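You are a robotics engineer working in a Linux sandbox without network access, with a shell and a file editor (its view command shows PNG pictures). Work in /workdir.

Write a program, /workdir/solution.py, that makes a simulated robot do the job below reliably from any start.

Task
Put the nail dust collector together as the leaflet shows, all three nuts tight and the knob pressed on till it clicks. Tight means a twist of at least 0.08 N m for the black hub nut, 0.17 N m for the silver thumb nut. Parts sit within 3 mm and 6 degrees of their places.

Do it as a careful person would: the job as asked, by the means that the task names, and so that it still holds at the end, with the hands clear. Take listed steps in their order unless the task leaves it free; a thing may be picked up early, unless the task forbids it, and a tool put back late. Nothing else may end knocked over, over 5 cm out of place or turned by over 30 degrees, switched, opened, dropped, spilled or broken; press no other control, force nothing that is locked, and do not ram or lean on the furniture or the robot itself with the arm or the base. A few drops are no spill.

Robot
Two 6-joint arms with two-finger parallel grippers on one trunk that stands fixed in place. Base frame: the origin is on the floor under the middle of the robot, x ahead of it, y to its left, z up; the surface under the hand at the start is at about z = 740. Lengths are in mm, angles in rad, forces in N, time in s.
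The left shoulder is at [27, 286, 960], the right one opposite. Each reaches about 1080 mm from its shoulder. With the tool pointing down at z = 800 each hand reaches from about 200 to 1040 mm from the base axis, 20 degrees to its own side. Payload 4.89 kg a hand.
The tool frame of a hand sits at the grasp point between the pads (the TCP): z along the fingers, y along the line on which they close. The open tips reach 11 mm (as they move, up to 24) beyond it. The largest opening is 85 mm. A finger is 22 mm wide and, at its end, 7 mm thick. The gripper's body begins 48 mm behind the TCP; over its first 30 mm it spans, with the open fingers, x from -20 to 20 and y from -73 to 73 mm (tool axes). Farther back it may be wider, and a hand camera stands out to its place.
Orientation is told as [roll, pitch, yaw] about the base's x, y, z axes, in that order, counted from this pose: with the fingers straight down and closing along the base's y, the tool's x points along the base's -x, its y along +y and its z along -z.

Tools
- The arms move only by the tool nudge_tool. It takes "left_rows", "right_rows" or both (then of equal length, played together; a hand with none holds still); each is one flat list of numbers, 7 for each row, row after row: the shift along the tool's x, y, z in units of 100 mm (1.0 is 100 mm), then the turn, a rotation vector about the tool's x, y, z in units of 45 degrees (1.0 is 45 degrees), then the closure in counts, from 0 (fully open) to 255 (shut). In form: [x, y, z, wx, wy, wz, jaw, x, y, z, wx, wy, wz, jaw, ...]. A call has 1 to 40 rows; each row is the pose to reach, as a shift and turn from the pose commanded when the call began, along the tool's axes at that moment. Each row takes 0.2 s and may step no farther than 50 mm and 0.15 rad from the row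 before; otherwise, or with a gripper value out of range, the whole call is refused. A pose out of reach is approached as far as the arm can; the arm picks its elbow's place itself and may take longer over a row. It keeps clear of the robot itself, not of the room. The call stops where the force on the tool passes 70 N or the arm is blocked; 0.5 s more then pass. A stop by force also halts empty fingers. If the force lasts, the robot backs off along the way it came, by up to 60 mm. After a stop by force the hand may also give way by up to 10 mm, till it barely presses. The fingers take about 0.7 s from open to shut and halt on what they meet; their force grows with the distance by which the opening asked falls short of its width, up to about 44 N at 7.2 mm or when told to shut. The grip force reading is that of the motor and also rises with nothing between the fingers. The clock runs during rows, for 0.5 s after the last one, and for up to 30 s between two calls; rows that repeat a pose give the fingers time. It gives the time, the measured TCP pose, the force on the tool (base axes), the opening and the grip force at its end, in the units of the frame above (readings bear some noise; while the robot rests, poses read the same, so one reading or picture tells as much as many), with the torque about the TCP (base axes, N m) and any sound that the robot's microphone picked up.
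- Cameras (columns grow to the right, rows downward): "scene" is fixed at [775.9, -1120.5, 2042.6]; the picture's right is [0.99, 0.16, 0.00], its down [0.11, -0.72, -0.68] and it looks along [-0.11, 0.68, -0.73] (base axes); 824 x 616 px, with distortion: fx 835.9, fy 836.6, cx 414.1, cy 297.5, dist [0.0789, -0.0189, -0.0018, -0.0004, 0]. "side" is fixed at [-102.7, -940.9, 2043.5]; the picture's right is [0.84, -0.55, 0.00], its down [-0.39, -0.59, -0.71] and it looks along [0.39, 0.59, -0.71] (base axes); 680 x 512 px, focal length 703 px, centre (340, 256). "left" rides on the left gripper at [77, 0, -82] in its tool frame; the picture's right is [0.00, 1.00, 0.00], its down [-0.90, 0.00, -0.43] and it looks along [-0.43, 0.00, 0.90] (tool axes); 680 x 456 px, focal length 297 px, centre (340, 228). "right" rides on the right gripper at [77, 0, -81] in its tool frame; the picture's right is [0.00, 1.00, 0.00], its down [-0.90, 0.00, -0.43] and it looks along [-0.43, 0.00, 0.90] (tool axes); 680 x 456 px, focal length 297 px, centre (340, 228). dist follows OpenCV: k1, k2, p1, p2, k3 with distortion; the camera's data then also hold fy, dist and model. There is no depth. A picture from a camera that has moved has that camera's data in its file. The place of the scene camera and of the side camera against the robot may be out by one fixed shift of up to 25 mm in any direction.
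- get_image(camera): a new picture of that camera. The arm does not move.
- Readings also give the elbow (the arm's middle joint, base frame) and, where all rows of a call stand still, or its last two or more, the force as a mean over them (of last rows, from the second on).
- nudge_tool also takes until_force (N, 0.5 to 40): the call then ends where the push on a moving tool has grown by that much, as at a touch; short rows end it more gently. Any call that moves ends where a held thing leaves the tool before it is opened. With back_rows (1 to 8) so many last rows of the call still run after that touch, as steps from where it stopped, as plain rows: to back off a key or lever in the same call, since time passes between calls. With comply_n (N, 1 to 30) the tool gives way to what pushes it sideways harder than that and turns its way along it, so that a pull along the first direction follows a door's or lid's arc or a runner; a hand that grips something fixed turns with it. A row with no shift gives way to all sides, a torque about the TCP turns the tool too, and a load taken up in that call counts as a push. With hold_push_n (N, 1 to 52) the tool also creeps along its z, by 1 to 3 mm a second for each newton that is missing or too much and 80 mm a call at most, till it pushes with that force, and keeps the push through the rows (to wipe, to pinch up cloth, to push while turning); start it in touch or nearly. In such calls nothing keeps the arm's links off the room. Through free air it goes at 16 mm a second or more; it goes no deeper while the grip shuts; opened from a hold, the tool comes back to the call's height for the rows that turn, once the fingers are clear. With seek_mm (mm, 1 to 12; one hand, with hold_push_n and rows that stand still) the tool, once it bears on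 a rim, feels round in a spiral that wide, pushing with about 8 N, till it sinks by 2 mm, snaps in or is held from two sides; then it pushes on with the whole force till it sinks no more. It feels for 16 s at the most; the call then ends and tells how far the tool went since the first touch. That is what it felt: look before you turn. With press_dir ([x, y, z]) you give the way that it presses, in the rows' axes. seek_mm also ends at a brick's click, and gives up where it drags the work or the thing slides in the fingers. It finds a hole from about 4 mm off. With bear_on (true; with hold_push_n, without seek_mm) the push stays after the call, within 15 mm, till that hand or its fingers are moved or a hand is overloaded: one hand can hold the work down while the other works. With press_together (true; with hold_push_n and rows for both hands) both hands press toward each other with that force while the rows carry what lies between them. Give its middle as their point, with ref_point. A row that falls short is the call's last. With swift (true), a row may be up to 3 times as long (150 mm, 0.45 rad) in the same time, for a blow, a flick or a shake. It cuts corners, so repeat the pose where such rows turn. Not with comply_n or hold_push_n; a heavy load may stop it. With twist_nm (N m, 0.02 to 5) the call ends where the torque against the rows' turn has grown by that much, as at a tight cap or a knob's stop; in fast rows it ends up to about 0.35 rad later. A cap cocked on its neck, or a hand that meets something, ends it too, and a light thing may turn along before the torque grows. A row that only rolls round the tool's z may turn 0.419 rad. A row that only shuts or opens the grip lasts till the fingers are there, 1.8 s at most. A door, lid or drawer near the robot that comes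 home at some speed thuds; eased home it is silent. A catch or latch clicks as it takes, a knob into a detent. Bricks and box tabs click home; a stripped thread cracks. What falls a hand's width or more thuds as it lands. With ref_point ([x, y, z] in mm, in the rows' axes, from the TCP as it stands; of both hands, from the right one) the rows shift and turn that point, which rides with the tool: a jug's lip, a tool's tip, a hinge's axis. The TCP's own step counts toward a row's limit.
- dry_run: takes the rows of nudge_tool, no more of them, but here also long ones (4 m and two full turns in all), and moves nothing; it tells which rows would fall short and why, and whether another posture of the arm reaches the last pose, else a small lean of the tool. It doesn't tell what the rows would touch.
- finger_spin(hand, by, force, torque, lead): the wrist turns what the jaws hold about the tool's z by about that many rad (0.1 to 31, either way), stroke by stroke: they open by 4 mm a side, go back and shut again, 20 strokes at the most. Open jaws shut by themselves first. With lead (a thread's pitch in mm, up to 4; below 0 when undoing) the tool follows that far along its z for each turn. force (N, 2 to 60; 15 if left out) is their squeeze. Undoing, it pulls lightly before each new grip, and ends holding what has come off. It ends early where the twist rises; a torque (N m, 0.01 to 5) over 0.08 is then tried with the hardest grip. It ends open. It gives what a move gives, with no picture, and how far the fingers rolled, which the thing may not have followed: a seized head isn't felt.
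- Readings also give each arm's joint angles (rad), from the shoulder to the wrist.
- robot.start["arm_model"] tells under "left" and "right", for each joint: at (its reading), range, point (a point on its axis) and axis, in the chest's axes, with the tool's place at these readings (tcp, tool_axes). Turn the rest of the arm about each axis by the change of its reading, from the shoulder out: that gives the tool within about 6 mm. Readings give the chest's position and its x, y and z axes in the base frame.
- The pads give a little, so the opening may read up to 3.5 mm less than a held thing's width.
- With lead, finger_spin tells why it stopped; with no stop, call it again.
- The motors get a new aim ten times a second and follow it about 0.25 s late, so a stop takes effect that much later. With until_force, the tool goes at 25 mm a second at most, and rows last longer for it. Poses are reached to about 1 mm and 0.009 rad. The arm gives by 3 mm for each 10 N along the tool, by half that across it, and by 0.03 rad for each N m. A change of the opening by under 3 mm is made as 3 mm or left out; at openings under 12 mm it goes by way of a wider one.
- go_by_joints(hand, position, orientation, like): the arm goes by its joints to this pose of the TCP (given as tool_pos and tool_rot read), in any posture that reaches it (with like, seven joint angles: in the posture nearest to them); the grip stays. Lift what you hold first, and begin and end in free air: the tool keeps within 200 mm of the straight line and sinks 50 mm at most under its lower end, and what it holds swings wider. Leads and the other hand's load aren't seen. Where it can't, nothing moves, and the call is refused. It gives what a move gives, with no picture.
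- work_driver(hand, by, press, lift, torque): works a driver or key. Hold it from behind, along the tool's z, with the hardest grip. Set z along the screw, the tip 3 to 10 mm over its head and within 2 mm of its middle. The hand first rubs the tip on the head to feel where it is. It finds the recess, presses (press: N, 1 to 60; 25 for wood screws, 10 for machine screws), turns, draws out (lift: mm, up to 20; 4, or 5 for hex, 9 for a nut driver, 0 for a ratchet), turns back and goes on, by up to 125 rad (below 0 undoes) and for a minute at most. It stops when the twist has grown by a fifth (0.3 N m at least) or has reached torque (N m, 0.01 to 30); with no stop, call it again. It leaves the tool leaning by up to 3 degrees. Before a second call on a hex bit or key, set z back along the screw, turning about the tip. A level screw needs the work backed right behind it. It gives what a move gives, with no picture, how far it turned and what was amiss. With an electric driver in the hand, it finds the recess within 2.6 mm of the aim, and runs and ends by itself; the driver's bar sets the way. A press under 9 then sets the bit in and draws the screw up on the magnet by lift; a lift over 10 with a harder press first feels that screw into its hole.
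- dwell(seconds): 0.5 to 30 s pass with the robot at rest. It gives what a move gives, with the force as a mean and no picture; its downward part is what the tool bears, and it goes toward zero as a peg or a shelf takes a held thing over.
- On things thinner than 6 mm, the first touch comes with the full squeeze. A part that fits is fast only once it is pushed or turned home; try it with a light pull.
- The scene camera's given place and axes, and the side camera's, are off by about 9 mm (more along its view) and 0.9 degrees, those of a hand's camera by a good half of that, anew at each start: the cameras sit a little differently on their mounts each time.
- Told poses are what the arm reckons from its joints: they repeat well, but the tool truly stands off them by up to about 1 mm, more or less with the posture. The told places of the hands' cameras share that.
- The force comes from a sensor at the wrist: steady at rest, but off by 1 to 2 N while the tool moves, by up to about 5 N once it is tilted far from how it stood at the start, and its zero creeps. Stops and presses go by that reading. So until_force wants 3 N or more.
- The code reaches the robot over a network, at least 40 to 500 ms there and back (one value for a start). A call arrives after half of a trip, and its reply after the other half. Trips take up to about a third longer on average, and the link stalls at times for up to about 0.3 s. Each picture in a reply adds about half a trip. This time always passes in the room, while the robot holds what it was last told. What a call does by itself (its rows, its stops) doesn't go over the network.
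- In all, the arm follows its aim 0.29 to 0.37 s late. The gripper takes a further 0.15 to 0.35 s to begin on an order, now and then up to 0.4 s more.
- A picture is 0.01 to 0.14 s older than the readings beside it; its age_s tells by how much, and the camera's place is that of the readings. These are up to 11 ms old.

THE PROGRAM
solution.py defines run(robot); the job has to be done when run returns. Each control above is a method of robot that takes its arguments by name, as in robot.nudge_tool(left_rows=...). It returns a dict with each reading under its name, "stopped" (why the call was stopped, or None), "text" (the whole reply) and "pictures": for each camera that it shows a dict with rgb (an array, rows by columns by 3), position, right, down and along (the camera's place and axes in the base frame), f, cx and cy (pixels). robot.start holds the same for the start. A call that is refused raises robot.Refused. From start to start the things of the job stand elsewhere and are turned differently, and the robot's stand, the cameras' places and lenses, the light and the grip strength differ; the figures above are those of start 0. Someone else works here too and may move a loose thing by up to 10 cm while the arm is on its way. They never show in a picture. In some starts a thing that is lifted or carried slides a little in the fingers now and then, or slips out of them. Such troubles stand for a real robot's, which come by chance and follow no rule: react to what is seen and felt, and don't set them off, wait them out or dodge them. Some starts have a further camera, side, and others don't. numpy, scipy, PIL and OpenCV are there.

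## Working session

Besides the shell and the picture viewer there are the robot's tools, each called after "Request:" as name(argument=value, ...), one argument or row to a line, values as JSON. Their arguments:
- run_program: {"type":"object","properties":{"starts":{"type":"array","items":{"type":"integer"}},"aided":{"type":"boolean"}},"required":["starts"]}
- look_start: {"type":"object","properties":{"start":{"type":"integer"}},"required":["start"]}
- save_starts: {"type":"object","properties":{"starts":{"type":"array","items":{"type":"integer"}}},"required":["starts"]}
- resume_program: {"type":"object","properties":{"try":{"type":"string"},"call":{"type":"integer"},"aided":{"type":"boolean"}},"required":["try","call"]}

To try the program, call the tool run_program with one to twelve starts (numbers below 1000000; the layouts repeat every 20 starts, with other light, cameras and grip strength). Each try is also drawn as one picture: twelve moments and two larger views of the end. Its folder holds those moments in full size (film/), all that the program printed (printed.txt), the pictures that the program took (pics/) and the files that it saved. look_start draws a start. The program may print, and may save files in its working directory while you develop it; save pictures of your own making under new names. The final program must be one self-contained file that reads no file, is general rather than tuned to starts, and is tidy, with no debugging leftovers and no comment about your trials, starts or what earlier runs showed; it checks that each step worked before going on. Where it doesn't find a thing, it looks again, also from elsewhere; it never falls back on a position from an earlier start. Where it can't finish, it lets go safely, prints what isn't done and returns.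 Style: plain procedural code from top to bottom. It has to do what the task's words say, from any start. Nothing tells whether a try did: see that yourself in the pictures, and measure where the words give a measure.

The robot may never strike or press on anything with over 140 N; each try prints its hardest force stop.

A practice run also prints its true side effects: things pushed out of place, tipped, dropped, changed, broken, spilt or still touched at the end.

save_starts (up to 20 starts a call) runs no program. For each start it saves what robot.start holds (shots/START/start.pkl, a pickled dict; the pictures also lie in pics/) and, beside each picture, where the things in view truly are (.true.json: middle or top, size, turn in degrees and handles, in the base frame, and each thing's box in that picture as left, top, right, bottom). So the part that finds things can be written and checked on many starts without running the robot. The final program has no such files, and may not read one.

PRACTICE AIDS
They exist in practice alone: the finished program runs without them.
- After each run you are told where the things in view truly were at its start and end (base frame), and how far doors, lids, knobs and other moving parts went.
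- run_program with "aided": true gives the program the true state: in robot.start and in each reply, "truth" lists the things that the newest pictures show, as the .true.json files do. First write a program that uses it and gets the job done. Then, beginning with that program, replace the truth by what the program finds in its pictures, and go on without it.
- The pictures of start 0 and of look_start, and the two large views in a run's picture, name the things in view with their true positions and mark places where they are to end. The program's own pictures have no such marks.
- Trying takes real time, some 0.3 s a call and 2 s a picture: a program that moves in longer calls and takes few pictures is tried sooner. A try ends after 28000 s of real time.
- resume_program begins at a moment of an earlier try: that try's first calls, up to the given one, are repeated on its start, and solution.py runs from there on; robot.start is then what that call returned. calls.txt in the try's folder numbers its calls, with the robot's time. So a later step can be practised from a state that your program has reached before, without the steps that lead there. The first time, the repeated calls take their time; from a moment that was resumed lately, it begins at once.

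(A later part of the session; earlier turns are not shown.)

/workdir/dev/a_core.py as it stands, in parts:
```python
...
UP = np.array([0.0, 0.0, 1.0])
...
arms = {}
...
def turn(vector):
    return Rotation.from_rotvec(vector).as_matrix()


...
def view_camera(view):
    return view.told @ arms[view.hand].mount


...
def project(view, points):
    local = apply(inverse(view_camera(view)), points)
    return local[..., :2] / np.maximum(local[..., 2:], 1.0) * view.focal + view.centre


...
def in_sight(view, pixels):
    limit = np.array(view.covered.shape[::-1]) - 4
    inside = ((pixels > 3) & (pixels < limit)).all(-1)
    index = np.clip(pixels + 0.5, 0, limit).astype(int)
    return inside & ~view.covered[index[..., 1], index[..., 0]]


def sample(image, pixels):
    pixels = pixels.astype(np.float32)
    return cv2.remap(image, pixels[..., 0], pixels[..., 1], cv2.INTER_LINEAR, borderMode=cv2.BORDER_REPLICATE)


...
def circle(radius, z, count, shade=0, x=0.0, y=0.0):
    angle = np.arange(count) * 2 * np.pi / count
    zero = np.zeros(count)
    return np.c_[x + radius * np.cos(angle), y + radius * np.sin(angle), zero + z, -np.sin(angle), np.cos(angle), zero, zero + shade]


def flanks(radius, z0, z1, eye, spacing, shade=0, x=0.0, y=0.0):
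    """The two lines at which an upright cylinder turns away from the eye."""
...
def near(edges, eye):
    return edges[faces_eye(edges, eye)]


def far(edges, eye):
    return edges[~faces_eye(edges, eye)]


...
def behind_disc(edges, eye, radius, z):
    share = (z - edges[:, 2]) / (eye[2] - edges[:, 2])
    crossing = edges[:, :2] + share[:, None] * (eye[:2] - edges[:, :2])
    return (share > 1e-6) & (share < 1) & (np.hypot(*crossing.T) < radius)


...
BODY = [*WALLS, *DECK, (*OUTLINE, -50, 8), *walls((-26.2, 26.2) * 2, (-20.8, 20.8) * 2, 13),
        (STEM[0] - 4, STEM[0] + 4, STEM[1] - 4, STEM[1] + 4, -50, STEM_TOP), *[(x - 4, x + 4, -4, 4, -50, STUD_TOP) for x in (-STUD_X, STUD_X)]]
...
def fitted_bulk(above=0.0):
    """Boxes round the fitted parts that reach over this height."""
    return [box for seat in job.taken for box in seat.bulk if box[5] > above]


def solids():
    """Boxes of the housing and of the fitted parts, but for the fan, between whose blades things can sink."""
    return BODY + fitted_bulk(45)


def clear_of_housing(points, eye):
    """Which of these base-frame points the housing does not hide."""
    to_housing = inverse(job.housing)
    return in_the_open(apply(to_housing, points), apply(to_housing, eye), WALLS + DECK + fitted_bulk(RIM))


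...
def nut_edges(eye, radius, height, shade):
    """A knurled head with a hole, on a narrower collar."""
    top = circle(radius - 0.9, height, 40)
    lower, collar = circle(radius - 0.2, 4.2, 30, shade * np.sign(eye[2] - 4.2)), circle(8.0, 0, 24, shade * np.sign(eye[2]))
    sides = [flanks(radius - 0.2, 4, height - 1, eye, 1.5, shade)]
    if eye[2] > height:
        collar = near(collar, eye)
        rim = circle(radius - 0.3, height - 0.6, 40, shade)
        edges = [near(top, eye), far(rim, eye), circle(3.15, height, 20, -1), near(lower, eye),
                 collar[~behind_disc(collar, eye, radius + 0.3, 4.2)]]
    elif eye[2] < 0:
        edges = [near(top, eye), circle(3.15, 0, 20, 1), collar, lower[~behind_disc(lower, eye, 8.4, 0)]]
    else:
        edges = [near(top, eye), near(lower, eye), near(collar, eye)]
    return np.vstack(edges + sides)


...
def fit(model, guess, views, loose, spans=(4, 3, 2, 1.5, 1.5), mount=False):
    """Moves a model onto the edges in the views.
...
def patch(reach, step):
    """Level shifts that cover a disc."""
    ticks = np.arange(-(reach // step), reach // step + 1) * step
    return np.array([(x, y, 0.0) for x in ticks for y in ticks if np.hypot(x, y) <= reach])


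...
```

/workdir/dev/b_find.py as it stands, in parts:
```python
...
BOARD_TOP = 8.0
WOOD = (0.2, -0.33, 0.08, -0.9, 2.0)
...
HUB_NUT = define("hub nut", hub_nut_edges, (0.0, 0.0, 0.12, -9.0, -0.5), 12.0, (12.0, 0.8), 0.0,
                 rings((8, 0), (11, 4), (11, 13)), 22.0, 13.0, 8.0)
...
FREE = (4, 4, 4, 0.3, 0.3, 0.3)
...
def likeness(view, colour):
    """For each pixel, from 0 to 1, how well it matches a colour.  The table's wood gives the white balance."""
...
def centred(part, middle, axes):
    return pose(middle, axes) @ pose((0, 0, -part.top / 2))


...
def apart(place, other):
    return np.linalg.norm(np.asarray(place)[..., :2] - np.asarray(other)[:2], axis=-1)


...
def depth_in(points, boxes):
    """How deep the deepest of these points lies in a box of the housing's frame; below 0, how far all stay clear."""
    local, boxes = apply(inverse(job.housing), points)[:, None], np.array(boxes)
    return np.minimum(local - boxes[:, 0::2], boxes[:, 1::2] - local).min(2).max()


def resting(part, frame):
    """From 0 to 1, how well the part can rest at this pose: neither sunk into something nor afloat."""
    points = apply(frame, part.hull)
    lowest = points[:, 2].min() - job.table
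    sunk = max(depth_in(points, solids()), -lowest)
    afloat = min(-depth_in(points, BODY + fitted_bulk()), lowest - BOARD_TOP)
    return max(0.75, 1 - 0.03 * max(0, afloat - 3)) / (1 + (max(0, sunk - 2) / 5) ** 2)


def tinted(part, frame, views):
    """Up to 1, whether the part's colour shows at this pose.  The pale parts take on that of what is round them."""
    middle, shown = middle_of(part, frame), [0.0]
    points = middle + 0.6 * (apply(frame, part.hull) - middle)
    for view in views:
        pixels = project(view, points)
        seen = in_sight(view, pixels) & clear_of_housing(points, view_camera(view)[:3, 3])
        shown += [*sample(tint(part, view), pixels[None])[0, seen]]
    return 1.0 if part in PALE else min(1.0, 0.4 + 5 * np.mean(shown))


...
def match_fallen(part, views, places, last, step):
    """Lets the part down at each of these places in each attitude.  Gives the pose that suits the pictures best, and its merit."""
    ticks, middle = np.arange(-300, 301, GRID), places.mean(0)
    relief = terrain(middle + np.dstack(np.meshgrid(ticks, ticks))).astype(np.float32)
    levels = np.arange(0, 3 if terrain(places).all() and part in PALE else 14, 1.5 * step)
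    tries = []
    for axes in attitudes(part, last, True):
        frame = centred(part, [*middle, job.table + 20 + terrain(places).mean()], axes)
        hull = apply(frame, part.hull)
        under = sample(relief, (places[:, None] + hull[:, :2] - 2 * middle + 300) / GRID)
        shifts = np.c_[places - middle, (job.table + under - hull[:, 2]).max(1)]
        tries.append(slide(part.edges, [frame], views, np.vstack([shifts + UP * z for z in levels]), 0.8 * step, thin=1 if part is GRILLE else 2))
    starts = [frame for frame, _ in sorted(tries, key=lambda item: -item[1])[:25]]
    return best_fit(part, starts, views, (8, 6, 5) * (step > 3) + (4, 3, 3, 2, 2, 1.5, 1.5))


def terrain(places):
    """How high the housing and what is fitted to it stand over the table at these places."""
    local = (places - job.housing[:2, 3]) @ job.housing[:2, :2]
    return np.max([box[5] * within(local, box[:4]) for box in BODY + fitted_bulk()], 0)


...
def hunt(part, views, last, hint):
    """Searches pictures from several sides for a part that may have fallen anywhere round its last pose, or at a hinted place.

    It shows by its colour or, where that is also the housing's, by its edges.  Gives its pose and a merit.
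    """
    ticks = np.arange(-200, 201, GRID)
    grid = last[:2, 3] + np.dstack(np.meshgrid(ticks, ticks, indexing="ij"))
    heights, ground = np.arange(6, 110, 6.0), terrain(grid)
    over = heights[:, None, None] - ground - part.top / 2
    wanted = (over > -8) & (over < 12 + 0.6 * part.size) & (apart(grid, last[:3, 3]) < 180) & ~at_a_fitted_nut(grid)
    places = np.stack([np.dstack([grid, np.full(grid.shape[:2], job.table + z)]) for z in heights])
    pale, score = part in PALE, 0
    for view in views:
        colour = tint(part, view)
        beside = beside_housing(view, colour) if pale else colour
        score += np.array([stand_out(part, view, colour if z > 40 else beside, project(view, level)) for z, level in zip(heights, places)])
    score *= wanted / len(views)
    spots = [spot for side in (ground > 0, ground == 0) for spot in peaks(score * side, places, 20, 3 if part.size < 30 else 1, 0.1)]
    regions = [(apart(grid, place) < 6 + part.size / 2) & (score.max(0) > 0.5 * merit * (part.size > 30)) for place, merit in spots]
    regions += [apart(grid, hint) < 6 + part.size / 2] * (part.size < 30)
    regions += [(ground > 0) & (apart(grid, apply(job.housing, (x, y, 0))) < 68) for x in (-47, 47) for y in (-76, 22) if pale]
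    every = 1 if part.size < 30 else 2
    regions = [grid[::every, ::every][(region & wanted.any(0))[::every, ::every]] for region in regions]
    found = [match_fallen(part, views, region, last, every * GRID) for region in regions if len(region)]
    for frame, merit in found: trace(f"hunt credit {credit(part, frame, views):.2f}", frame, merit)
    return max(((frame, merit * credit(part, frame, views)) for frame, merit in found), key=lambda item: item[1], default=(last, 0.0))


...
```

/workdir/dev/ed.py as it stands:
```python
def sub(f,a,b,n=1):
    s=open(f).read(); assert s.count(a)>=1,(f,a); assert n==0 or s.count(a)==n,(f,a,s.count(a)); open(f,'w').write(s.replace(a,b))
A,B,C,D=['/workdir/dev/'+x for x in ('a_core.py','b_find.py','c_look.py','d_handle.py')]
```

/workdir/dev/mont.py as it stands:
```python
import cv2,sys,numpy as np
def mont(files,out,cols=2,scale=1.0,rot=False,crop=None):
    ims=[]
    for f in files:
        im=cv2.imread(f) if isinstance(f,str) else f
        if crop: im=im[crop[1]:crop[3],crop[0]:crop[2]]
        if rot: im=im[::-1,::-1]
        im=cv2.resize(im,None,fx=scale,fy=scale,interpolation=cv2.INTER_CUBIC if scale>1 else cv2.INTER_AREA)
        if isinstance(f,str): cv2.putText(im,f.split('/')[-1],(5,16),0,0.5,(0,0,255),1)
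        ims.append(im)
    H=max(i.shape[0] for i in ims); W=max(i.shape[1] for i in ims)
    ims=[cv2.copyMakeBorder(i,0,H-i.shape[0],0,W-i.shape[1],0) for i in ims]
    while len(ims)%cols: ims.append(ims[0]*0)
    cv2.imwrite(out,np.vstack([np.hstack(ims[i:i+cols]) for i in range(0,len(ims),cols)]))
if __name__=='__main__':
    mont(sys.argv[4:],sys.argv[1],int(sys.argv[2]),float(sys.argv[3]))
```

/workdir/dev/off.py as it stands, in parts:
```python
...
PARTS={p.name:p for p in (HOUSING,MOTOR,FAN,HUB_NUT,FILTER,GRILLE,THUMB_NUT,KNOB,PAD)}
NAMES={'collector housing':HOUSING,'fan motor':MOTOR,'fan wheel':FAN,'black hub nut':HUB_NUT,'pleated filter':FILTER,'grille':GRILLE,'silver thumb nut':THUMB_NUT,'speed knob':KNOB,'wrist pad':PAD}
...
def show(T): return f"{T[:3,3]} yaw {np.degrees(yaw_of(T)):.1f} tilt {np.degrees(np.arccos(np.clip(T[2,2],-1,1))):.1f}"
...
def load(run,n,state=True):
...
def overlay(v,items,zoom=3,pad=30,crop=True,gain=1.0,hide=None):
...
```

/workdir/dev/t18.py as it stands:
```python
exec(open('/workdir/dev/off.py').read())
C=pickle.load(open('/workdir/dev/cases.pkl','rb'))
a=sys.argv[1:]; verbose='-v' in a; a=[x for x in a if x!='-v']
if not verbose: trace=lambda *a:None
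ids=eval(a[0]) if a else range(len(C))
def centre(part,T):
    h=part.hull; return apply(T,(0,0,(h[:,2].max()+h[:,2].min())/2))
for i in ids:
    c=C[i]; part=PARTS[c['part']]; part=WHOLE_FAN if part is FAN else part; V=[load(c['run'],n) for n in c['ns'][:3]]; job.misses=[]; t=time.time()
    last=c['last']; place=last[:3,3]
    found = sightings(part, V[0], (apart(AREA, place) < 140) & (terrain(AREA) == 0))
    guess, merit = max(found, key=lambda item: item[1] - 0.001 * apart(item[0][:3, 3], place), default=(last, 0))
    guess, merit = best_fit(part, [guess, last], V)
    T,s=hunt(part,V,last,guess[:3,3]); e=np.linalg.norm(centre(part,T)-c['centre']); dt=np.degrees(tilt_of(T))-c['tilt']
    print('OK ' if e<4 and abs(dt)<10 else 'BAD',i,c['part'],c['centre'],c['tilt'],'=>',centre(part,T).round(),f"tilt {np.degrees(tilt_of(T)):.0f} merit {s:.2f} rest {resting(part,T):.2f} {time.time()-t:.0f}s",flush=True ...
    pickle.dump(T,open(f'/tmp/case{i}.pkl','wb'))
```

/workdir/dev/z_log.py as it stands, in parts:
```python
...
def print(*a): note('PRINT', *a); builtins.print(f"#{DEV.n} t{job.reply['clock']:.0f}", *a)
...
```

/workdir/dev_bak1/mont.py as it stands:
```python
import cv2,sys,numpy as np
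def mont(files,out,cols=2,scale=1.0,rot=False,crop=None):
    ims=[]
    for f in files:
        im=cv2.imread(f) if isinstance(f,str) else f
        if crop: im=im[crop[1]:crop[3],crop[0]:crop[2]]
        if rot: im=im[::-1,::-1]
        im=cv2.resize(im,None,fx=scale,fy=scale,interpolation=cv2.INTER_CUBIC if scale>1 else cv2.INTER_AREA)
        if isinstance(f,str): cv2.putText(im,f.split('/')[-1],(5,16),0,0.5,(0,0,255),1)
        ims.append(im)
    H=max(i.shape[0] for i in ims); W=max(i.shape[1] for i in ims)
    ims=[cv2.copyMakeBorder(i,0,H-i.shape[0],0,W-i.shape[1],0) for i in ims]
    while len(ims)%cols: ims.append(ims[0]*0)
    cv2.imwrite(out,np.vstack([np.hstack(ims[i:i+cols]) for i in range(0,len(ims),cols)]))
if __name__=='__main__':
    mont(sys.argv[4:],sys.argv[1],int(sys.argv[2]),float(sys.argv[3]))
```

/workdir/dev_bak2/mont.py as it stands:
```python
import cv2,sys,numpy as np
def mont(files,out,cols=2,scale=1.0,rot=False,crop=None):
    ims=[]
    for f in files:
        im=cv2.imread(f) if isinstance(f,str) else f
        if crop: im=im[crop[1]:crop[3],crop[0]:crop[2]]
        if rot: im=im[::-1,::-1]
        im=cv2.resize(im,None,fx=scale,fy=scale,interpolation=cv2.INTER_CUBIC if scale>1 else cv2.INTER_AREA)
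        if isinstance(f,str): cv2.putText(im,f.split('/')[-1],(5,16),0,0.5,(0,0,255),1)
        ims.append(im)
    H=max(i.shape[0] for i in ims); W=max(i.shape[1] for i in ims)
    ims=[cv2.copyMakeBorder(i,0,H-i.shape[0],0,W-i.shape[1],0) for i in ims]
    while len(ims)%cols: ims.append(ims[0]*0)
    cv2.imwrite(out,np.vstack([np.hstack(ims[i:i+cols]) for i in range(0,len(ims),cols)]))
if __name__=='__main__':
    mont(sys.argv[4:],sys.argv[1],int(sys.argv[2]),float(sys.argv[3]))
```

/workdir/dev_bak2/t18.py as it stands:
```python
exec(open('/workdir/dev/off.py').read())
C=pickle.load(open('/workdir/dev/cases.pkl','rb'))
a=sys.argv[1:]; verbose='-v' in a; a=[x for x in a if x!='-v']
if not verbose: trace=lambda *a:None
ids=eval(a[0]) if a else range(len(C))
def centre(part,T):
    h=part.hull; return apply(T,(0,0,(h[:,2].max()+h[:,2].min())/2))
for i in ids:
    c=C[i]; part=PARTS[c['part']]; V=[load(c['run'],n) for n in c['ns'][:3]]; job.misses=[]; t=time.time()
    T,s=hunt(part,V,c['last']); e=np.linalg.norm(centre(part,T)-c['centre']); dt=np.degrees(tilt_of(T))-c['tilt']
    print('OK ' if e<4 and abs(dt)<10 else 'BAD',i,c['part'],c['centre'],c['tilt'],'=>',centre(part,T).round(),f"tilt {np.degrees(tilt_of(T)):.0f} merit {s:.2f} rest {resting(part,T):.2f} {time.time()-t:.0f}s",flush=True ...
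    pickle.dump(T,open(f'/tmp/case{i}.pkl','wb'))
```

View /workdir/dev/m1.png

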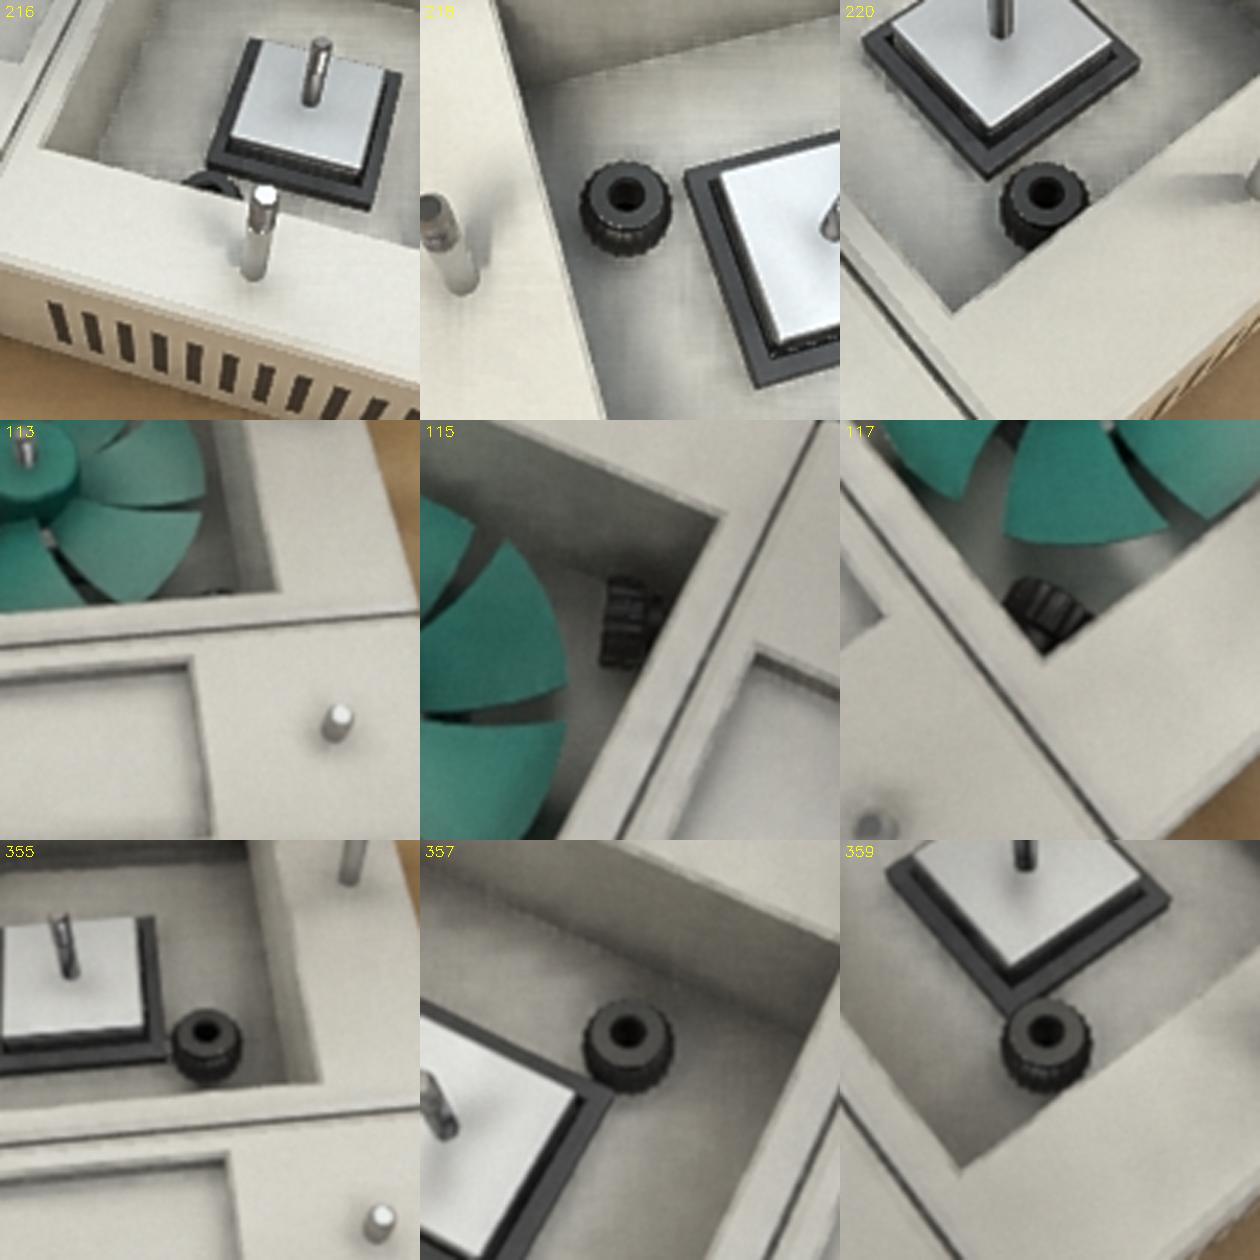

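```bash
cd /workdir && cat > dev/cases2.py <<'EOF'
# adds to the list every look that followed a miss or a slip, for the runs given
exec(open('/workdir/dev/off.py').read())
out=pickle.load(open('/workdir/dev/cases.pkl','rb')); have={(c['run'],c['ns'][0]) for c in out}
for d in sorted(glob.glob(f'/workdir/runs/{sys.argv[1]}_start*')):
    L=open(d+'/log.txt').read().split('\n'); looks=[]
    for i,l in enumerate(L):
        if ' look ' in l: looks.append(int(l.split()[0][1:]))
        if l.startswith('STEP'): part=' '.join(l.split()[1:-1])
        if l.startswith('first fit') and (os.path.basename(d),looks[-3]) not in have:
            ns=looks[-3:]; P=[pickle.load(open(f'{d}/v{n:03d}.pkl','rb')) for n in ns]; last=P[0]['job']['left_at']
            if last is None or apart(last[:3,3],P[0]['job']['dead_ends'][-1])>1: continue
            tr=[t for p in P for t in (p['truth'] or []) if NAMES.get(t['name']) is PARTS[part]]
            if not tr: print('no truth',d,ns); continue
            t=min(tr,key=lambda t:apart(t['centre'],last[:3,3]))
            if apart(t['centre'],last[:3,3])>200 or (part=='hub nut' and apart(last[:3,3],P[0]['job']['housing'][:3,3])<3 and last[2,3]<770): continue
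            out.append(dict(run=os.path.basename(d),ns=ns,part=part,last=last,centre=np.array(t['centre']),yaw=t['yaw'],tilt=t['tilt']))
            print(len(out)-1,out[-1]['run'],ns,part,last[:3,3].round(),t['centre'],t['yaw'],t['tilt'])
pickle.dump(out,open('/workdir/dev/cases.pkl','wb'))
EOF
python3 dev/cases2.py 018
```

```text
109 018_start5001 [94, 96, 98] hub nut [751.  47. 846.] [706.0, 1.0, 754.0] 42.0 0
110 018_start5001 [109, 111, 113] hub nut [707.   2. 748.] [706.0, 1.0, 754.0] 42.0 0
111 018_start5001 [159, 161, 163] hub nut [707.   2. 748.] [706.0, 1.0, 754.0] 42.0 0
112 018_start5001 [170, 172, 174] hub nut [706.   2. 748.] [706.0, 1.0, 754.0] 42.0 0
113 018_start5001 [184, 186, 188] hub nut [719.  14. 748.] [718.0, 13.0, 754.0] 42.0 0
114 018_start5001 [203, 205, 207] hub nut [522.  12. 741.] [554.0, 11.0, 751.0] 2.0 7
115 018_start5001 [265, 267, 269] hub nut [778.  70. 767.] [777.0, 70.0, 773.0] 47.0 7
116 018_start5002 [94, 96, 98] hub nut [645.  80. 847.] [623.0, 138.0, 759.0] 1.0 61
117 018_start5002 [113, 115, 117] hub nut [622. 145. 756.] [623.0, 138.0, 759.0] 1.0 61
118 018_start5002 [145, 147, 149] hub nut [622. 145. 757.] [623.0, 138.0, 759.0] 1.0 61
119 018_start5002 [160, 162, 164] hub nut [623. 144. 757.] [623.0, 138.0, 759.0] 1.0 61
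120 018_start5002 [178, 180, 182] hub nut [646. 133. 757.] [610.0, 130.0, 759.0] 11.0 90
121 018_start5002 [197, 199, 201] hub nut [609. 136. 760.] [610.0, 130.0, 759.0] 11.0 90
122 018_start5002 [216, 218, 220] hub nut [615. 118. 760.] [612.0, 111.0, 754.0] -62.0 180
123 018_start5002 [262, 264, 266] hub nut [613. 110. 761.] [612.0, 111.0, 754.0] -62.0 180
124 018_start5003 [94, 96, 98] hub nut [667.  24. 846.] [658.0, -22.0, 774.0] -99.0 165
125 018_start5003 [118, 120, 122] hub nut [497. 108. 860.] [441.0, 108.0, 750.0] 179.0 48
126 018_start5003 [144, 146, 148] hub nut [442. 108. 743.] [442.0, 107.0, 746.0] 107.0 0
127 018_start5006 [93, 95, 97] hub nut [720. -36. 847.] [689.0, -71.0, 774.0] -10.0 171
128 018_start5006 [113, 115, 117] hub nut [689. -70. 782.] [676.0, -89.0, 759.0] 115.0 90
129 018_start5006 [224, 226, 228] hub nut [689. -70. 782.] [676.0, -89.0, 759.0] 115.0 90
130 018_start5006 [265, 267, 269] hub nut [705. -36. 760.] [676.0, -89.0, 759.0] 115.0 90
131 018_start5006 [287, 289, 291] hub nut [675. -68. 760.] [691.0, -76.0, 754.0] -125.0 180
132 018_start5006 [307, 309, 311] hub nut [690. -76. 762.] [689.0, -83.0, 754.0] -124.0 180
133 018_start5006 [355, 357, 359] hub nut [701. -77. 761.] [701.0, -77.0, 754.0] -124.0 180
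134 018_start5009 [93, 95, 97] hub nut [657.  -5. 846.] [649.0, -56.0, 775.0] 153.0 95
135 018_start5009 [119, 121, 123] hub nut [522. -46. 751.] [526.0, -52.0, 751.0] 1.0 90
136 018_start5009 [141, 143, 145] hub nut [ 474. -100.  766.] [467.0, -102.0, 746.0] -12.0 0
137 018_start5012 [106, 108, 110] hub nut [665.  46. 846.] [628.0, 1.0, 759.0] -46.0 83
138 018_start5012 [127, 129, 131] hub nut [625.  -5. 759.] [628.0, 1.0, 759.0] -46.0 83
139 018_start5012 [227, 229, 231] hub nut [625.  -5. 759.] [628.0, 3.0, 759.0] -22.0 90
140 018_start5012 [243, 245, 247] hub nut [626.  -3. 760.] [628.0, 3.0, 759.0] -22.0 90
141 018_start5012 [262, 264, 266] hub nut [644.  -3. 760.] [630.0, -6.0, 758.0] -67.0 40
142 018_start5012 [281, 283, 285] hub nut [628. -10. 755.] [632.0, -10.0, 754.0] -78.0 0
143 018_start5012 [296, 298, 300] hub nut [626.   1. 748.] [627.0, 1.0, 754.0] -78.0 0
144 018_start5012 [315, 317, 319] hub nut [490.  12. 740.] [538.0, -5.0, 752.0] -107.0 9
145 018_start5012 [341, 343, 345] hub nut [538.  -4. 746.] [697.0, 8.0, 774.0] -136.0 9
146 018_start5012 [365, 367, 369] hub nut [696.   8. 845.] [688.0, 4.0, 772.0] -121.0 10
```

```bash
cd /workdir && cat > dev/t41.py <<'EOF'
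exec(open('/workdir/dev/off.py').read())
C=pickle.load(open('/workdir/dev/cases.pkl','rb')); trace=lambda *a:None
# brightness of the black nut, and of its surroundings, against the table
for i,c in enumerate(C):
    if c['part']!='hub nut' or (i>110 and i%3): continue
    out=[]
    for n in c['ns'][:3]:
        v=load(c['run'],n); likeness(v,WOOD); g=np.log(v.rgb[...,1]+4)-arms[v.hand].balance[1]; eye=view_camera(v)[:3,3]
        r=[]
        for pts in (c['centre']+patch(7,2)+UP*3, circle(20,0,30)[:,:3]+c['centre']):
            k=clear_of_housing(pts,eye)&in_sight(v,project(v,pts)); x=sample(g.astype(np.float32),project(v,pts)[None])[0][k]
            r.append(np.median(x) if len(x)>3 else np.nan)
        out.append('%.2f/%.2f'%tuple(r))
    print(i,c['run'],c['centre'],*out)
EOF
python3 dev/t41.py; python3 dev/t18.py "[133,122,128]" -v
```

```text
3 009_start1005 [648. 134. 774.] -1.15/-0.12 -1.04/-0.18 -1.26/-0.19
8 009_start1007 [741. 105. 800.] -0.79/0.44 -0.82/0.35 -0.78/0.36
9 009_start1007 [763. 173. 791.] -0.93/-0.19 -0.91/-0.30 -0.77/-0.19
62 013_start1023 [649. -49. 800.] -0.76/0.18 -0.84/0.12 -1.08/0.15
63 013_start1023 [712.  74. 759.] -1.13/-0.17 -0.88/-0.28 -1.25/-0.14
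68 013_start1026 [ 719. -169.  751.] -1.19/-0.20 -1.19/-0.19 -1.01/-0.24
69 013_start1026 [ 562. -136.  746.] -0.48/-0.10 -1.03/-0.17 -1.19/-0.26
77 013_start1032 [ 660. -173.  754.] -0.73/-0.21 -0.72/-0.20 -1.28/-0.30
78 013_start1032 [703.   9. 773.] -0.78/-0.44 -1.12/-0.59 -0.95/-0.18
109 018_start5001 [706.   1. 754.] -0.14/-0.14 -1.11/-0.19 -1.20/0.04
110 018_start5001 [706.   1. 754.] nan/-0.15 -0.49/-0.36 -0.66/-0.26
111 018_start5001 [706.   1. 754.] nan/0.19 -0.45/0.31 -0.65/0.11
114 018_start5001 [554.  11. 751.] -0.80/0.03 -0.73/0.02 -0.34/0.19
117 018_start5002 [623. 138. 759.] -0.99/0.01 -1.03/-0.25 -1.33/-0.04
120 018_start5002 [610. 130. 759.] 0.07/0.42 -1.06/0.32 -1.06/0.07
123 018_start5002 [612. 111. 754.] 0.06/0.18 -0.76/-0.01 -0.99/0.06
126 018_start5003 [442. 107. 746.] -0.37/0.09 -0.81/0.13 -0.81/0.04
129 018_start5006 [676. -89. 759.] nan/0.05 -1.33/-0.07 -1.31/0.10
132 018_start5006 [689. -83. 754.] -0.71/-0.06 -0.81/-0.01 -0.85/-0.17
135 018_start5009 [526. -52. 751.] -1.21/-0.23 -1.36/-0.29 -1.06/-0.10
138 018_start5012 [628.   1. 759.] nan/-0.23 -1.12/-0.19 -1.69/-0.55
141 018_start5012 [630.  -6. 758.] 0.18/-0.03 -1.34/0.05 -1.39/-0.29
144 018_start5012 [538.  -5. 752.] -0.63/0.07 -0.49/0.03 -0.83/0.11
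hunt credit 1.00 [700.45 -77.1  746.7 ] yaw -135.5 tilt 2.7 0.66
hunt credit 1.00 [777.37 -66.78 766.21] yaw 84.6 tilt 131.0 0.34
hunt credit 1.00 [700.45 -77.1  746.7 ] yaw -135.5 tilt 2.7 0.66
hunt credit 0.83 [ 807.89 -190.75  759.11] yaw 90.0 tilt 62.4 0.38
hunt credit 0.95 [ 799.51 -185.22  758.21] yaw 111.1 tilt 48.3 0.54
hunt credit 0.74 [797.75  26.69 800.94] yaw 128.6 tilt 130.5 0.22
hunt credit 1.00 [700.45 -77.1  746.7 ] yaw -135.5 tilt 2.7 0.66
BAD 133 hub nut [701. -77. 754.] 180 => [701. -77. 753.] tilt 3 merit 0.66 rest 0.99 7s
hunt credit 1.00 [682.91  12.02 763.5 ] yaw 31.7 tilt 105.7 0.37
hunt credit 1.00 [613.55 110.46 761.37] yaw 1.3 tilt 168.1 0.58
hunt credit 1.00 [672.66  27.92 755.71] yaw 27.9 tilt 51.6 0.40
hunt credit 0.89 [727.75 262.9  762.95] yaw 84.1 tilt 126.2 0.56
hunt credit 1.00 [692.53 -28.15 755.85] yaw -18.0 tilt 95.4 0.52
hunt credit 1.00 [613.55 110.46 761.37] yaw 1.3 tilt 168.1 0.58
BAD 122 hub nut [612. 111. 754.] 180 => [612. 111. 755.] tilt 168 merit 0.58 rest 1.00 6s
hunt credit 1.00 [780.7  -74.18 766.85] yaw 83.8 tilt 122.7 0.40
hunt credit 1.00 [678.35 -90.85 796.63] yaw 97.3 tilt 96.0 0.40
hunt credit 1.00 [780.18 -71.93 766.51] yaw 60.0 tilt 125.8 0.45
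hunt credit 0.74 [ 816.56 -192.33  753.58] yaw 83.1 tilt 43.5 0.40
hunt credit 0.68 [811.39 -58.15 794.52] yaw 63.0 tilt 131.8 0.13
hunt credit 0.97 [ 799.27 -183.87  758.1 ] yaw 110.8 tilt 46.5 0.57
hunt credit 1.00 [691.77 -70.64 782.02] yaw 137.5 tilt 106.7 0.24
BAD 128 hub nut [676. -89. 759.] 90 => [ 804. -183.  763.] tilt 46 merit 0.55 rest 0.98 7s
```

```bash
cd /workdir && python3 - <<'EOF'
exec(open('/workdir/dev/ed.py').read())
sub(B,'''    relief = terrain(middle + np.dstack(np.meshgrid(ticks, ticks))).astype(np.float32)
''','''    relief = cv2.erode(terrain(middle + np.dstack(np.meshgrid(ticks, ticks))).astype(np.float32), np.ones((5, 5), np.uint8))
''')
sub(B,'''min(1.0, 0.4 + 5 * np.mean(shown))''','''min(1.0, 0.4 + (1.2 if part.size < 30 else 5) * np.mean(shown))''')
EOF
sed -i 's/rest {resting(part,T):.2f}/rest {resting(part,T):.2f} tint {tinted(part,T,V):.2f}/' dev/t18.py
IDS="[i for i,c in enumerate(C) if c['part']=='hub nut']"
(python3 dev/t18.py "$IDS[::2]" > /tmp/a.txt 2>&1 & python3 dev/t18.py "$IDS[1::2]" > /tmp/b.txt 2>&1 & wait); cat /tmp/a.txt /tmp/b.txt | sort -k2 -n
```

```text
OK  3 hub nut [648. 134. 774.] 170 => [648. 135. 774.] tilt 174 merit 0.67 rest 1.00 tint 1.00 12s
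OK  8 hub nut [741. 105. 800.] 0 => [740. 104. 800.] tilt 3 merit 0.81 rest 1.00 tint 1.00 12s
OK  9 hub nut [763. 173. 791.] 0 => [762. 172. 790.] tilt 4 merit 0.76 rest 1.00 tint 1.00 9s
OK  62 hub nut [649. -49. 800.] 0 => [648. -50. 801.] tilt 3 merit 0.85 rest 1.00 tint 1.00 12s
OK  63 hub nut [712.  74. 759.] 90 => [714.  76. 759.] tilt 87 merit 0.67 rest 1.00 tint 1.00 8s
OK  68 hub nut [ 719. -169.  751.] 90 => [ 719. -170.  751.] tilt 88 merit 0.69 rest 1.00 tint 1.00 13s
OK  69 hub nut [ 562. -136.  746.] 0 => [ 561. -135.  747.] tilt 8 merit 0.78 rest 1.00 tint 1.00 7s
OK  77 hub nut [ 660. -173.  754.] 0 => [ 660. -173.  755.] tilt 4 merit 0.86 rest 1.00 tint 1.00 10s
BAD 78 hub nut [703.   9. 773.] 125 => [703.   6. 769.] tilt 32 merit 0.53 rest 1.00 tint 1.00 7s
OK  109 hub nut [706.   1. 754.] 0 => [706.   2. 756.] tilt 8 merit 0.69 rest 1.00 tint 1.00 7s
BAD 110 hub nut [706.   1. 754.] 0 => [708.   4. 765.] tilt 66 merit 0.45 rest 1.00 tint 1.00 7s
OK  111 hub nut [706.   1. 754.] 0 => [706.   2. 756.] tilt 5 merit 0.63 rest 1.00 tint 0.91 7s
BAD 112 hub nut [706.   1. 754.] 0 => [725.  51. 766.] tilt 67 merit 0.54 rest 1.00 tint 1.00 8s
OK  113 hub nut [718.  13. 754.] 0 => [718.  13. 755.] tilt 4 merit 0.72 rest 1.00 tint 0.93 7s
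OK  114 hub nut [554.  11. 751.] 7 => [554.  12. 752.] tilt 10 merit 0.54 rest 1.00 tint 1.00 7s
OK  115 hub nut [777.  70. 773.] 7 => [777.  70. 774.] tilt 12 merit 0.78 rest 1.00 tint 1.00 7s
OK  116 hub nut [623. 138. 759.] 61 => [622. 139. 759.] tilt 62 merit 0.65 rest 1.00 tint 1.00 9s
OK  117 hub nut [623. 138. 759.] 61 => [623. 139. 760.] tilt 64 merit 0.64 rest 1.00 tint 1.00 7s
OK  118 hub nut [623. 138. 759.] 61 => [623. 139. 759.] tilt 62 merit 0.77 rest 1.00 tint 1.00 9s
OK  119 hub nut [623. 138. 759.] 61 => [623. 139. 760.] tilt 62 merit 0.74 rest 1.00 tint 1.00 9s
OK  120 hub nut [610. 130. 759.] 90 => [610. 130. 759.] tilt 90 merit 0.76 rest 1.00 tint 1.00 8s
OK  121 hub nut [610. 130. 759.] 90 => [610. 130. 759.] tilt 89 merit 0.75 rest 1.00 tint 1.00 8s
BAD 122 hub nut [612. 111. 754.] 180 => [612. 111. 755.] tilt 168 merit 0.58 rest 1.00 tint 1.00 7s
BAD 123 hub nut [612. 111. 754.] 180 => [613. 111. 755.] tilt 167 merit 0.61 rest 0.99 tint 1.00 7s
OK  124 hub nut [658. -22. 774.] 165 => [659. -21. 775.] tilt 170 merit 0.61 rest 1.00 tint 1.00 8s
OK  125 hub nut [441. 108. 750.] 48 => [441. 109. 751.] tilt 50 merit 0.82 rest 1.00 tint 1.00 9s
OK  126 hub nut [442. 107. 746.] 0 => [442. 108. 747.] tilt 3 merit 0.87 rest 1.00 tint 1.00 5s
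BAD 127 hub nut [689. -71. 774.] 171 => [688. -70. 772.] tilt 9 merit 0.64 rest 1.00 tint 1.00 7s
BAD 128 hub nut [676. -89. 759.] 90 => [ 804. -183.  763.] tilt 46 merit 0.47 rest 0.98 tint 0.85 9s
BAD 129 hub nut [676. -89. 759.] 90 => [775. -85. 772.] tilt 88 merit 0.50 rest 1.00 tint 1.00 7s
BAD 130 hub nut [676. -89. 759.] 90 => [672. -81. 761.] tilt 90 merit 0.53 rest 1.00 tint 1.00 11s
OK  131 hub nut [691. -76. 754.] 180 => [691. -76. 755.] tilt 176 merit 0.63 rest 1.00 tint 1.00 7s
OK  132 hub nut [689. -83. 754.] 180 => [689. -83. 755.] tilt 171 merit 0.59 rest 1.00 tint 1.00 11s
BAD 133 hub nut [701. -77. 754.] 180 => [701. -77. 753.] tilt 3 merit 0.66 rest 0.99 tint 1.00 7s
BAD 134 hub nut [649. -56. 775.] 95 => [719. 172. 760.] tilt 116 merit 0.43 rest 1.00 tint 1.00 9s
OK  135 hub nut [526. -52. 751.] 90 => [527. -53. 751.] tilt 90 merit 0.84 rest 1.00 tint 1.00 7s
OK  136 hub nut [ 467. -102.  746.] 0 => [ 467. -102.  746.] tilt 2 merit 0.89 rest 1.00 tint 1.00 9s
BAD 137 hub nut [628.   1. 759.] 83 => [628.   1. 757.] tilt 28 merit 0.44 rest 1.00 tint 1.00 10s
OK  138 hub nut [628.   1. 759.] 83 => [628.   2. 760.] tilt 92 merit 0.54 rest 1.00 tint 1.00 9s
OK  139 hub nut [628.   3. 759.] 90 => [629.   3. 759.] tilt 89 merit 0.83 rest 1.00 tint 1.00 10s
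OK  140 hub nut [628.   3. 759.] 90 => [629.   3. 760.] tilt 89 merit 0.80 rest 1.00 tint 1.00 8s
OK  141 hub nut [630.  -6. 758.] 40 => [630.  -7. 759.] tilt 36 merit 0.68 rest 1.00 tint 1.00 12s
OK  142 hub nut [632. -10. 754.] 0 => [631. -11. 756.] tilt 4 merit 0.79 rest 1.00 tint 1.00 7s
OK  143 hub nut [627.   1. 754.] 0 => [627.   1. 755.] tilt 7 merit 0.74 rest 1.00 tint 1.00 9s
OK  144 hub nut [538.  -5. 752.] 9 => [538.  -5. 752.] tilt 10 merit 0.80 rest 1.00 tint 1.00 9s
OK  145 hub nut [697.   8. 774.] 9 => [698.   7. 775.] tilt 9 merit 0.89 rest 1.00 tint 1.00 9s
OK  146 hub nut [688.   4. 772.] 10 => [688.   3. 773.] tilt 8 merit 0.85 rest 1.00 tint 1.00 8s
```

```bash
cd /workdir && cat > dev/t42.py <<'EOF'
exec(open('/workdir/dev/off.py').read())
C=pickle.load(open('/workdir/dev/cases.pkl','rb')); trace=lambda *a:None
ims=[]
for i in eval(sys.argv[1]):
    c=C[i]; part=PARTS[c['part']]; V=[load(c['run'],n) for n in c['ns'][:3]]
    T=pickle.load(open(f'/tmp/case{i}.pkl','rb'))
    if c['tilt']==180: T=centred(part,c['centre']+[0,0,.5],turn([np.pi,0,0])); T,s=fit(part.edges,T,V,(2,2,1,.001,.001,.1)); print(i,show(T),s)
    for v in V: 
        im=overlay(v,[(part.edges,T)],6,8,gain=2.0); ims.append(cv2.resize(im,(300,300)))
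mont(ims,'/workdir/dev/m1.png',3,1)
EOF
python3 dev/t42.py "[133,131,122,135]"
```

```text
133 [700.89 -76.91 761.68] yaw -180.0 tilt 180.0 0.5867117643356323
131 [691.09 -75.96 761.5 ] yaw -180.0 tilt 180.0 0.5851078033447266
122 [612.02 111.12 760.75] yaw 180.0 tilt 180.0 0.4976744055747986
```

View /workdir/dev/m1.png

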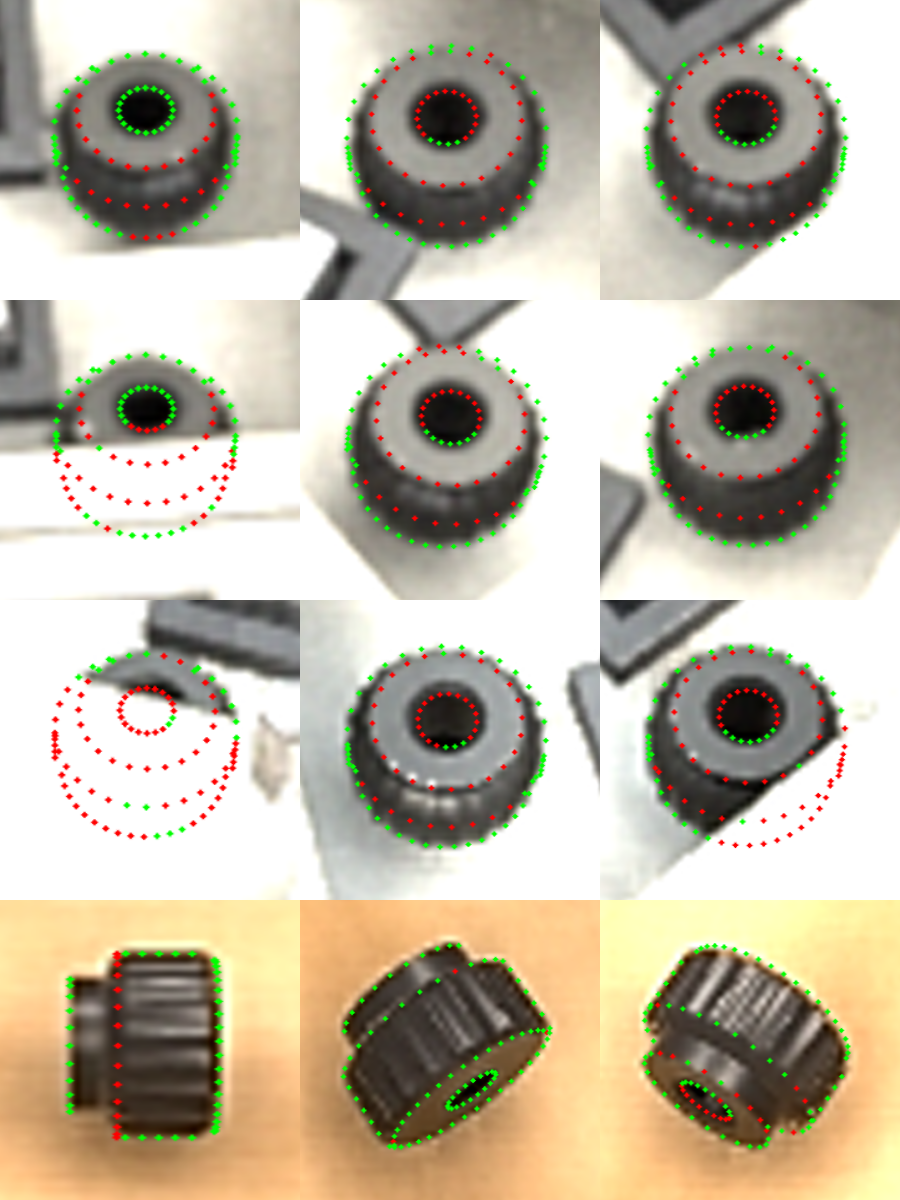

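```bash
cd /workdir && cat > dev/t43.py <<'EOF'
exec(open('/workdir/dev/off.py').read())
C=pickle.load(open('/workdir/dev/cases.pkl','rb')); trace=lambda *a:None
def model(radius,height,shade,hole,rc,keepnear):
    def f(eye):
        if eye[2]>=0: return nut_edges(eye,radius,height,shade)
        top = circle(radius - 0.9, height, 40); lower=circle(radius-.2,4.2,30,-shade); collar=circle(rc,0,24,0)
        lower=lower[~behind_disc(lower, eye, 8.4, 0)]
        return np.vstack([near(top, eye), circle(hole, 0, 20, 1), collar, lower if keepnear else far(lower,eye), flanks(radius - 0.2, 4, height - 1, eye, 1.5, shade)])
    return f
for i,c in enumerate(C):
    if c['tilt']<178 or 'nut' not in c['part']: continue
    part=PARTS[c['part']]; V=[load(c['run'],n) for n in c['ns'][:3]]; T0=centred(part,c['centre']+[0,0,.5],turn([np.pi,0,0])); a=(11,13,-1) if part is HUB_NUT else (12.4,14,0)
    print(i,c['part'],*['%.2f'%fit(model(*a,*q),T0,V,(2,2,1,.001,.001,.1))[1] for q in ((3.15,8,1),(3.5,8,1),(3.7,8,1),(3.9,8,1),(3.7,7.6,1),(3.7,8.4,1),(3.7,8.8,1),(3.7,8,0))],'upright %.2f'%fit(part.edges,centred(part,c['centre'],np.eye(3)),V,FREE)[1])
EOF
python3 dev/t43.py
```

```text
82 thumb nut 0.63 0.65 0.66 0.68 0.61 0.61 0.59 0.63 upright 0.65
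90 thumb nut 0.62 0.65 0.68 0.68 0.64 0.69 0.62 0.69 upright 0.62
91 thumb nut 0.70 0.66 0.70 0.71 0.65 0.64 0.61 0.68 upright 0.61
97 thumb nut 0.69 0.76 0.75 0.78 0.73 0.73 0.76 0.76 upright 0.68
122 hub nut 0.65 0.69 0.76 0.82 0.70 0.78 0.72 0.82 upright 0.66
123 hub nut 0.63 0.67 0.72 0.78 0.65 0.74 0.73 0.77 upright 0.66
131 hub nut 0.73 0.80 0.83 0.83 0.78 0.84 0.75 0.88 upright 0.63
132 hub nut 0.67 0.77 0.81 0.82 0.74 0.79 0.74 0.86 upright 0.64
133 hub nut 0.74 0.82 0.85 0.85 0.82 0.85 0.78 0.93 upright 0.66
```

```bash
cd /workdir && python3 - <<'EOF'
exec(open('/workdir/dev/ed.py').read())
sub(A,'''        edges = [near(top, eye), circle(3.15, 0, 20, 1), collar, lower[~behind_disc(lower, eye, 8.4, 0)]]''',
'''        edges = [near(top, eye), circle(3.85, 0, 20, 1), circle(8.15, 0, 24), far(lower[~behind_disc(lower, eye, 8.4, 0)], eye)]''')
sub(A,'''def solids():
    """Boxes of the housing and of the fitted parts, but for the fan, between whose blades things can sink."""
    return BODY + fitted_bulk(45)
''','''def solids(above=0.0):
    return BODY + fitted_bulk(above)
''')
sub(B,'''    sunk = max(depth_in(points, solids()), -lowest)
    afloat = min(-depth_in(points, BODY + fitted_bulk()), lowest - BOARD_TOP)''','''    # Things can sink between the fan's blades, so only the higher bodies count as solid.
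    sunk = max(depth_in(points, solids(30)), -lowest)
    afloat = min(-depth_in(points, solids()), lowest - BOARD_TOP)''')
sub(B,'''for box in BODY + fitted_bulk()], 0)''','''for box in solids()], 0)''')
sub(B,'''    regions += [apart(grid, hint) < 6 + part.size / 2] * (part.size < 30)
''','''    regions += [apart(grid, place) < 6 + part.size for place in (hint, last[:3, 3]) if part.size < 30]
''')
EOF
IDS="[i for i,c in enumerate(C) if c['part']=='hub nut']"
(python3 dev/t18.py "$IDS[::2]" > /tmp/a.txt 2>&1 & python3 dev/t18.py "$IDS[1::2]" > /tmp/b.txt 2>&1 & wait); cat /tmp/a.txt /tmp/b.txt | sort -k2 -n | awk '/BAD/ || $0 ~ /merit 0\.[0-5]/'; python3 dev/t42.py "[78,110,112,128,134]"
```

```text
BAD 110 hub nut [706.   1. 754.] 0 => [706.   7. 772.] tilt 102 merit 0.50 rest 1.00 tint 1.00 11s
BAD 111 hub nut [706.   1. 754.] 0 => [725.  52. 765.] tilt 67 merit 0.55 rest 1.00 tint 1.00 8s
BAD 112 hub nut [706.   1. 754.] 0 => [725.  52. 765.] tilt 66 merit 0.54 rest 1.00 tint 1.00 8s
OK  114 hub nut [554.  11. 751.] 7 => [554.  12. 752.] tilt 10 merit 0.54 rest 1.00 tint 1.00 7s
BAD 129 hub nut [676. -89. 759.] 90 => [774. -85. 773.] tilt 88 merit 0.53 rest 1.00 tint 1.00 8s
BAD 130 hub nut [676. -89. 759.] 90 => [673. -91. 761.] tilt 104 merit 0.57 rest 1.00 tint 1.00 11s
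BAD 137 hub nut [628.   1. 759.] 83 => [625.  -0. 760.] tilt 108 merit 0.47 rest 1.00 tint 1.00 8s
OK  138 hub nut [628.   1. 759.] 83 => [628.   1. 760.] tilt 93 merit 0.57 rest 1.00 tint 1.00 8s
```

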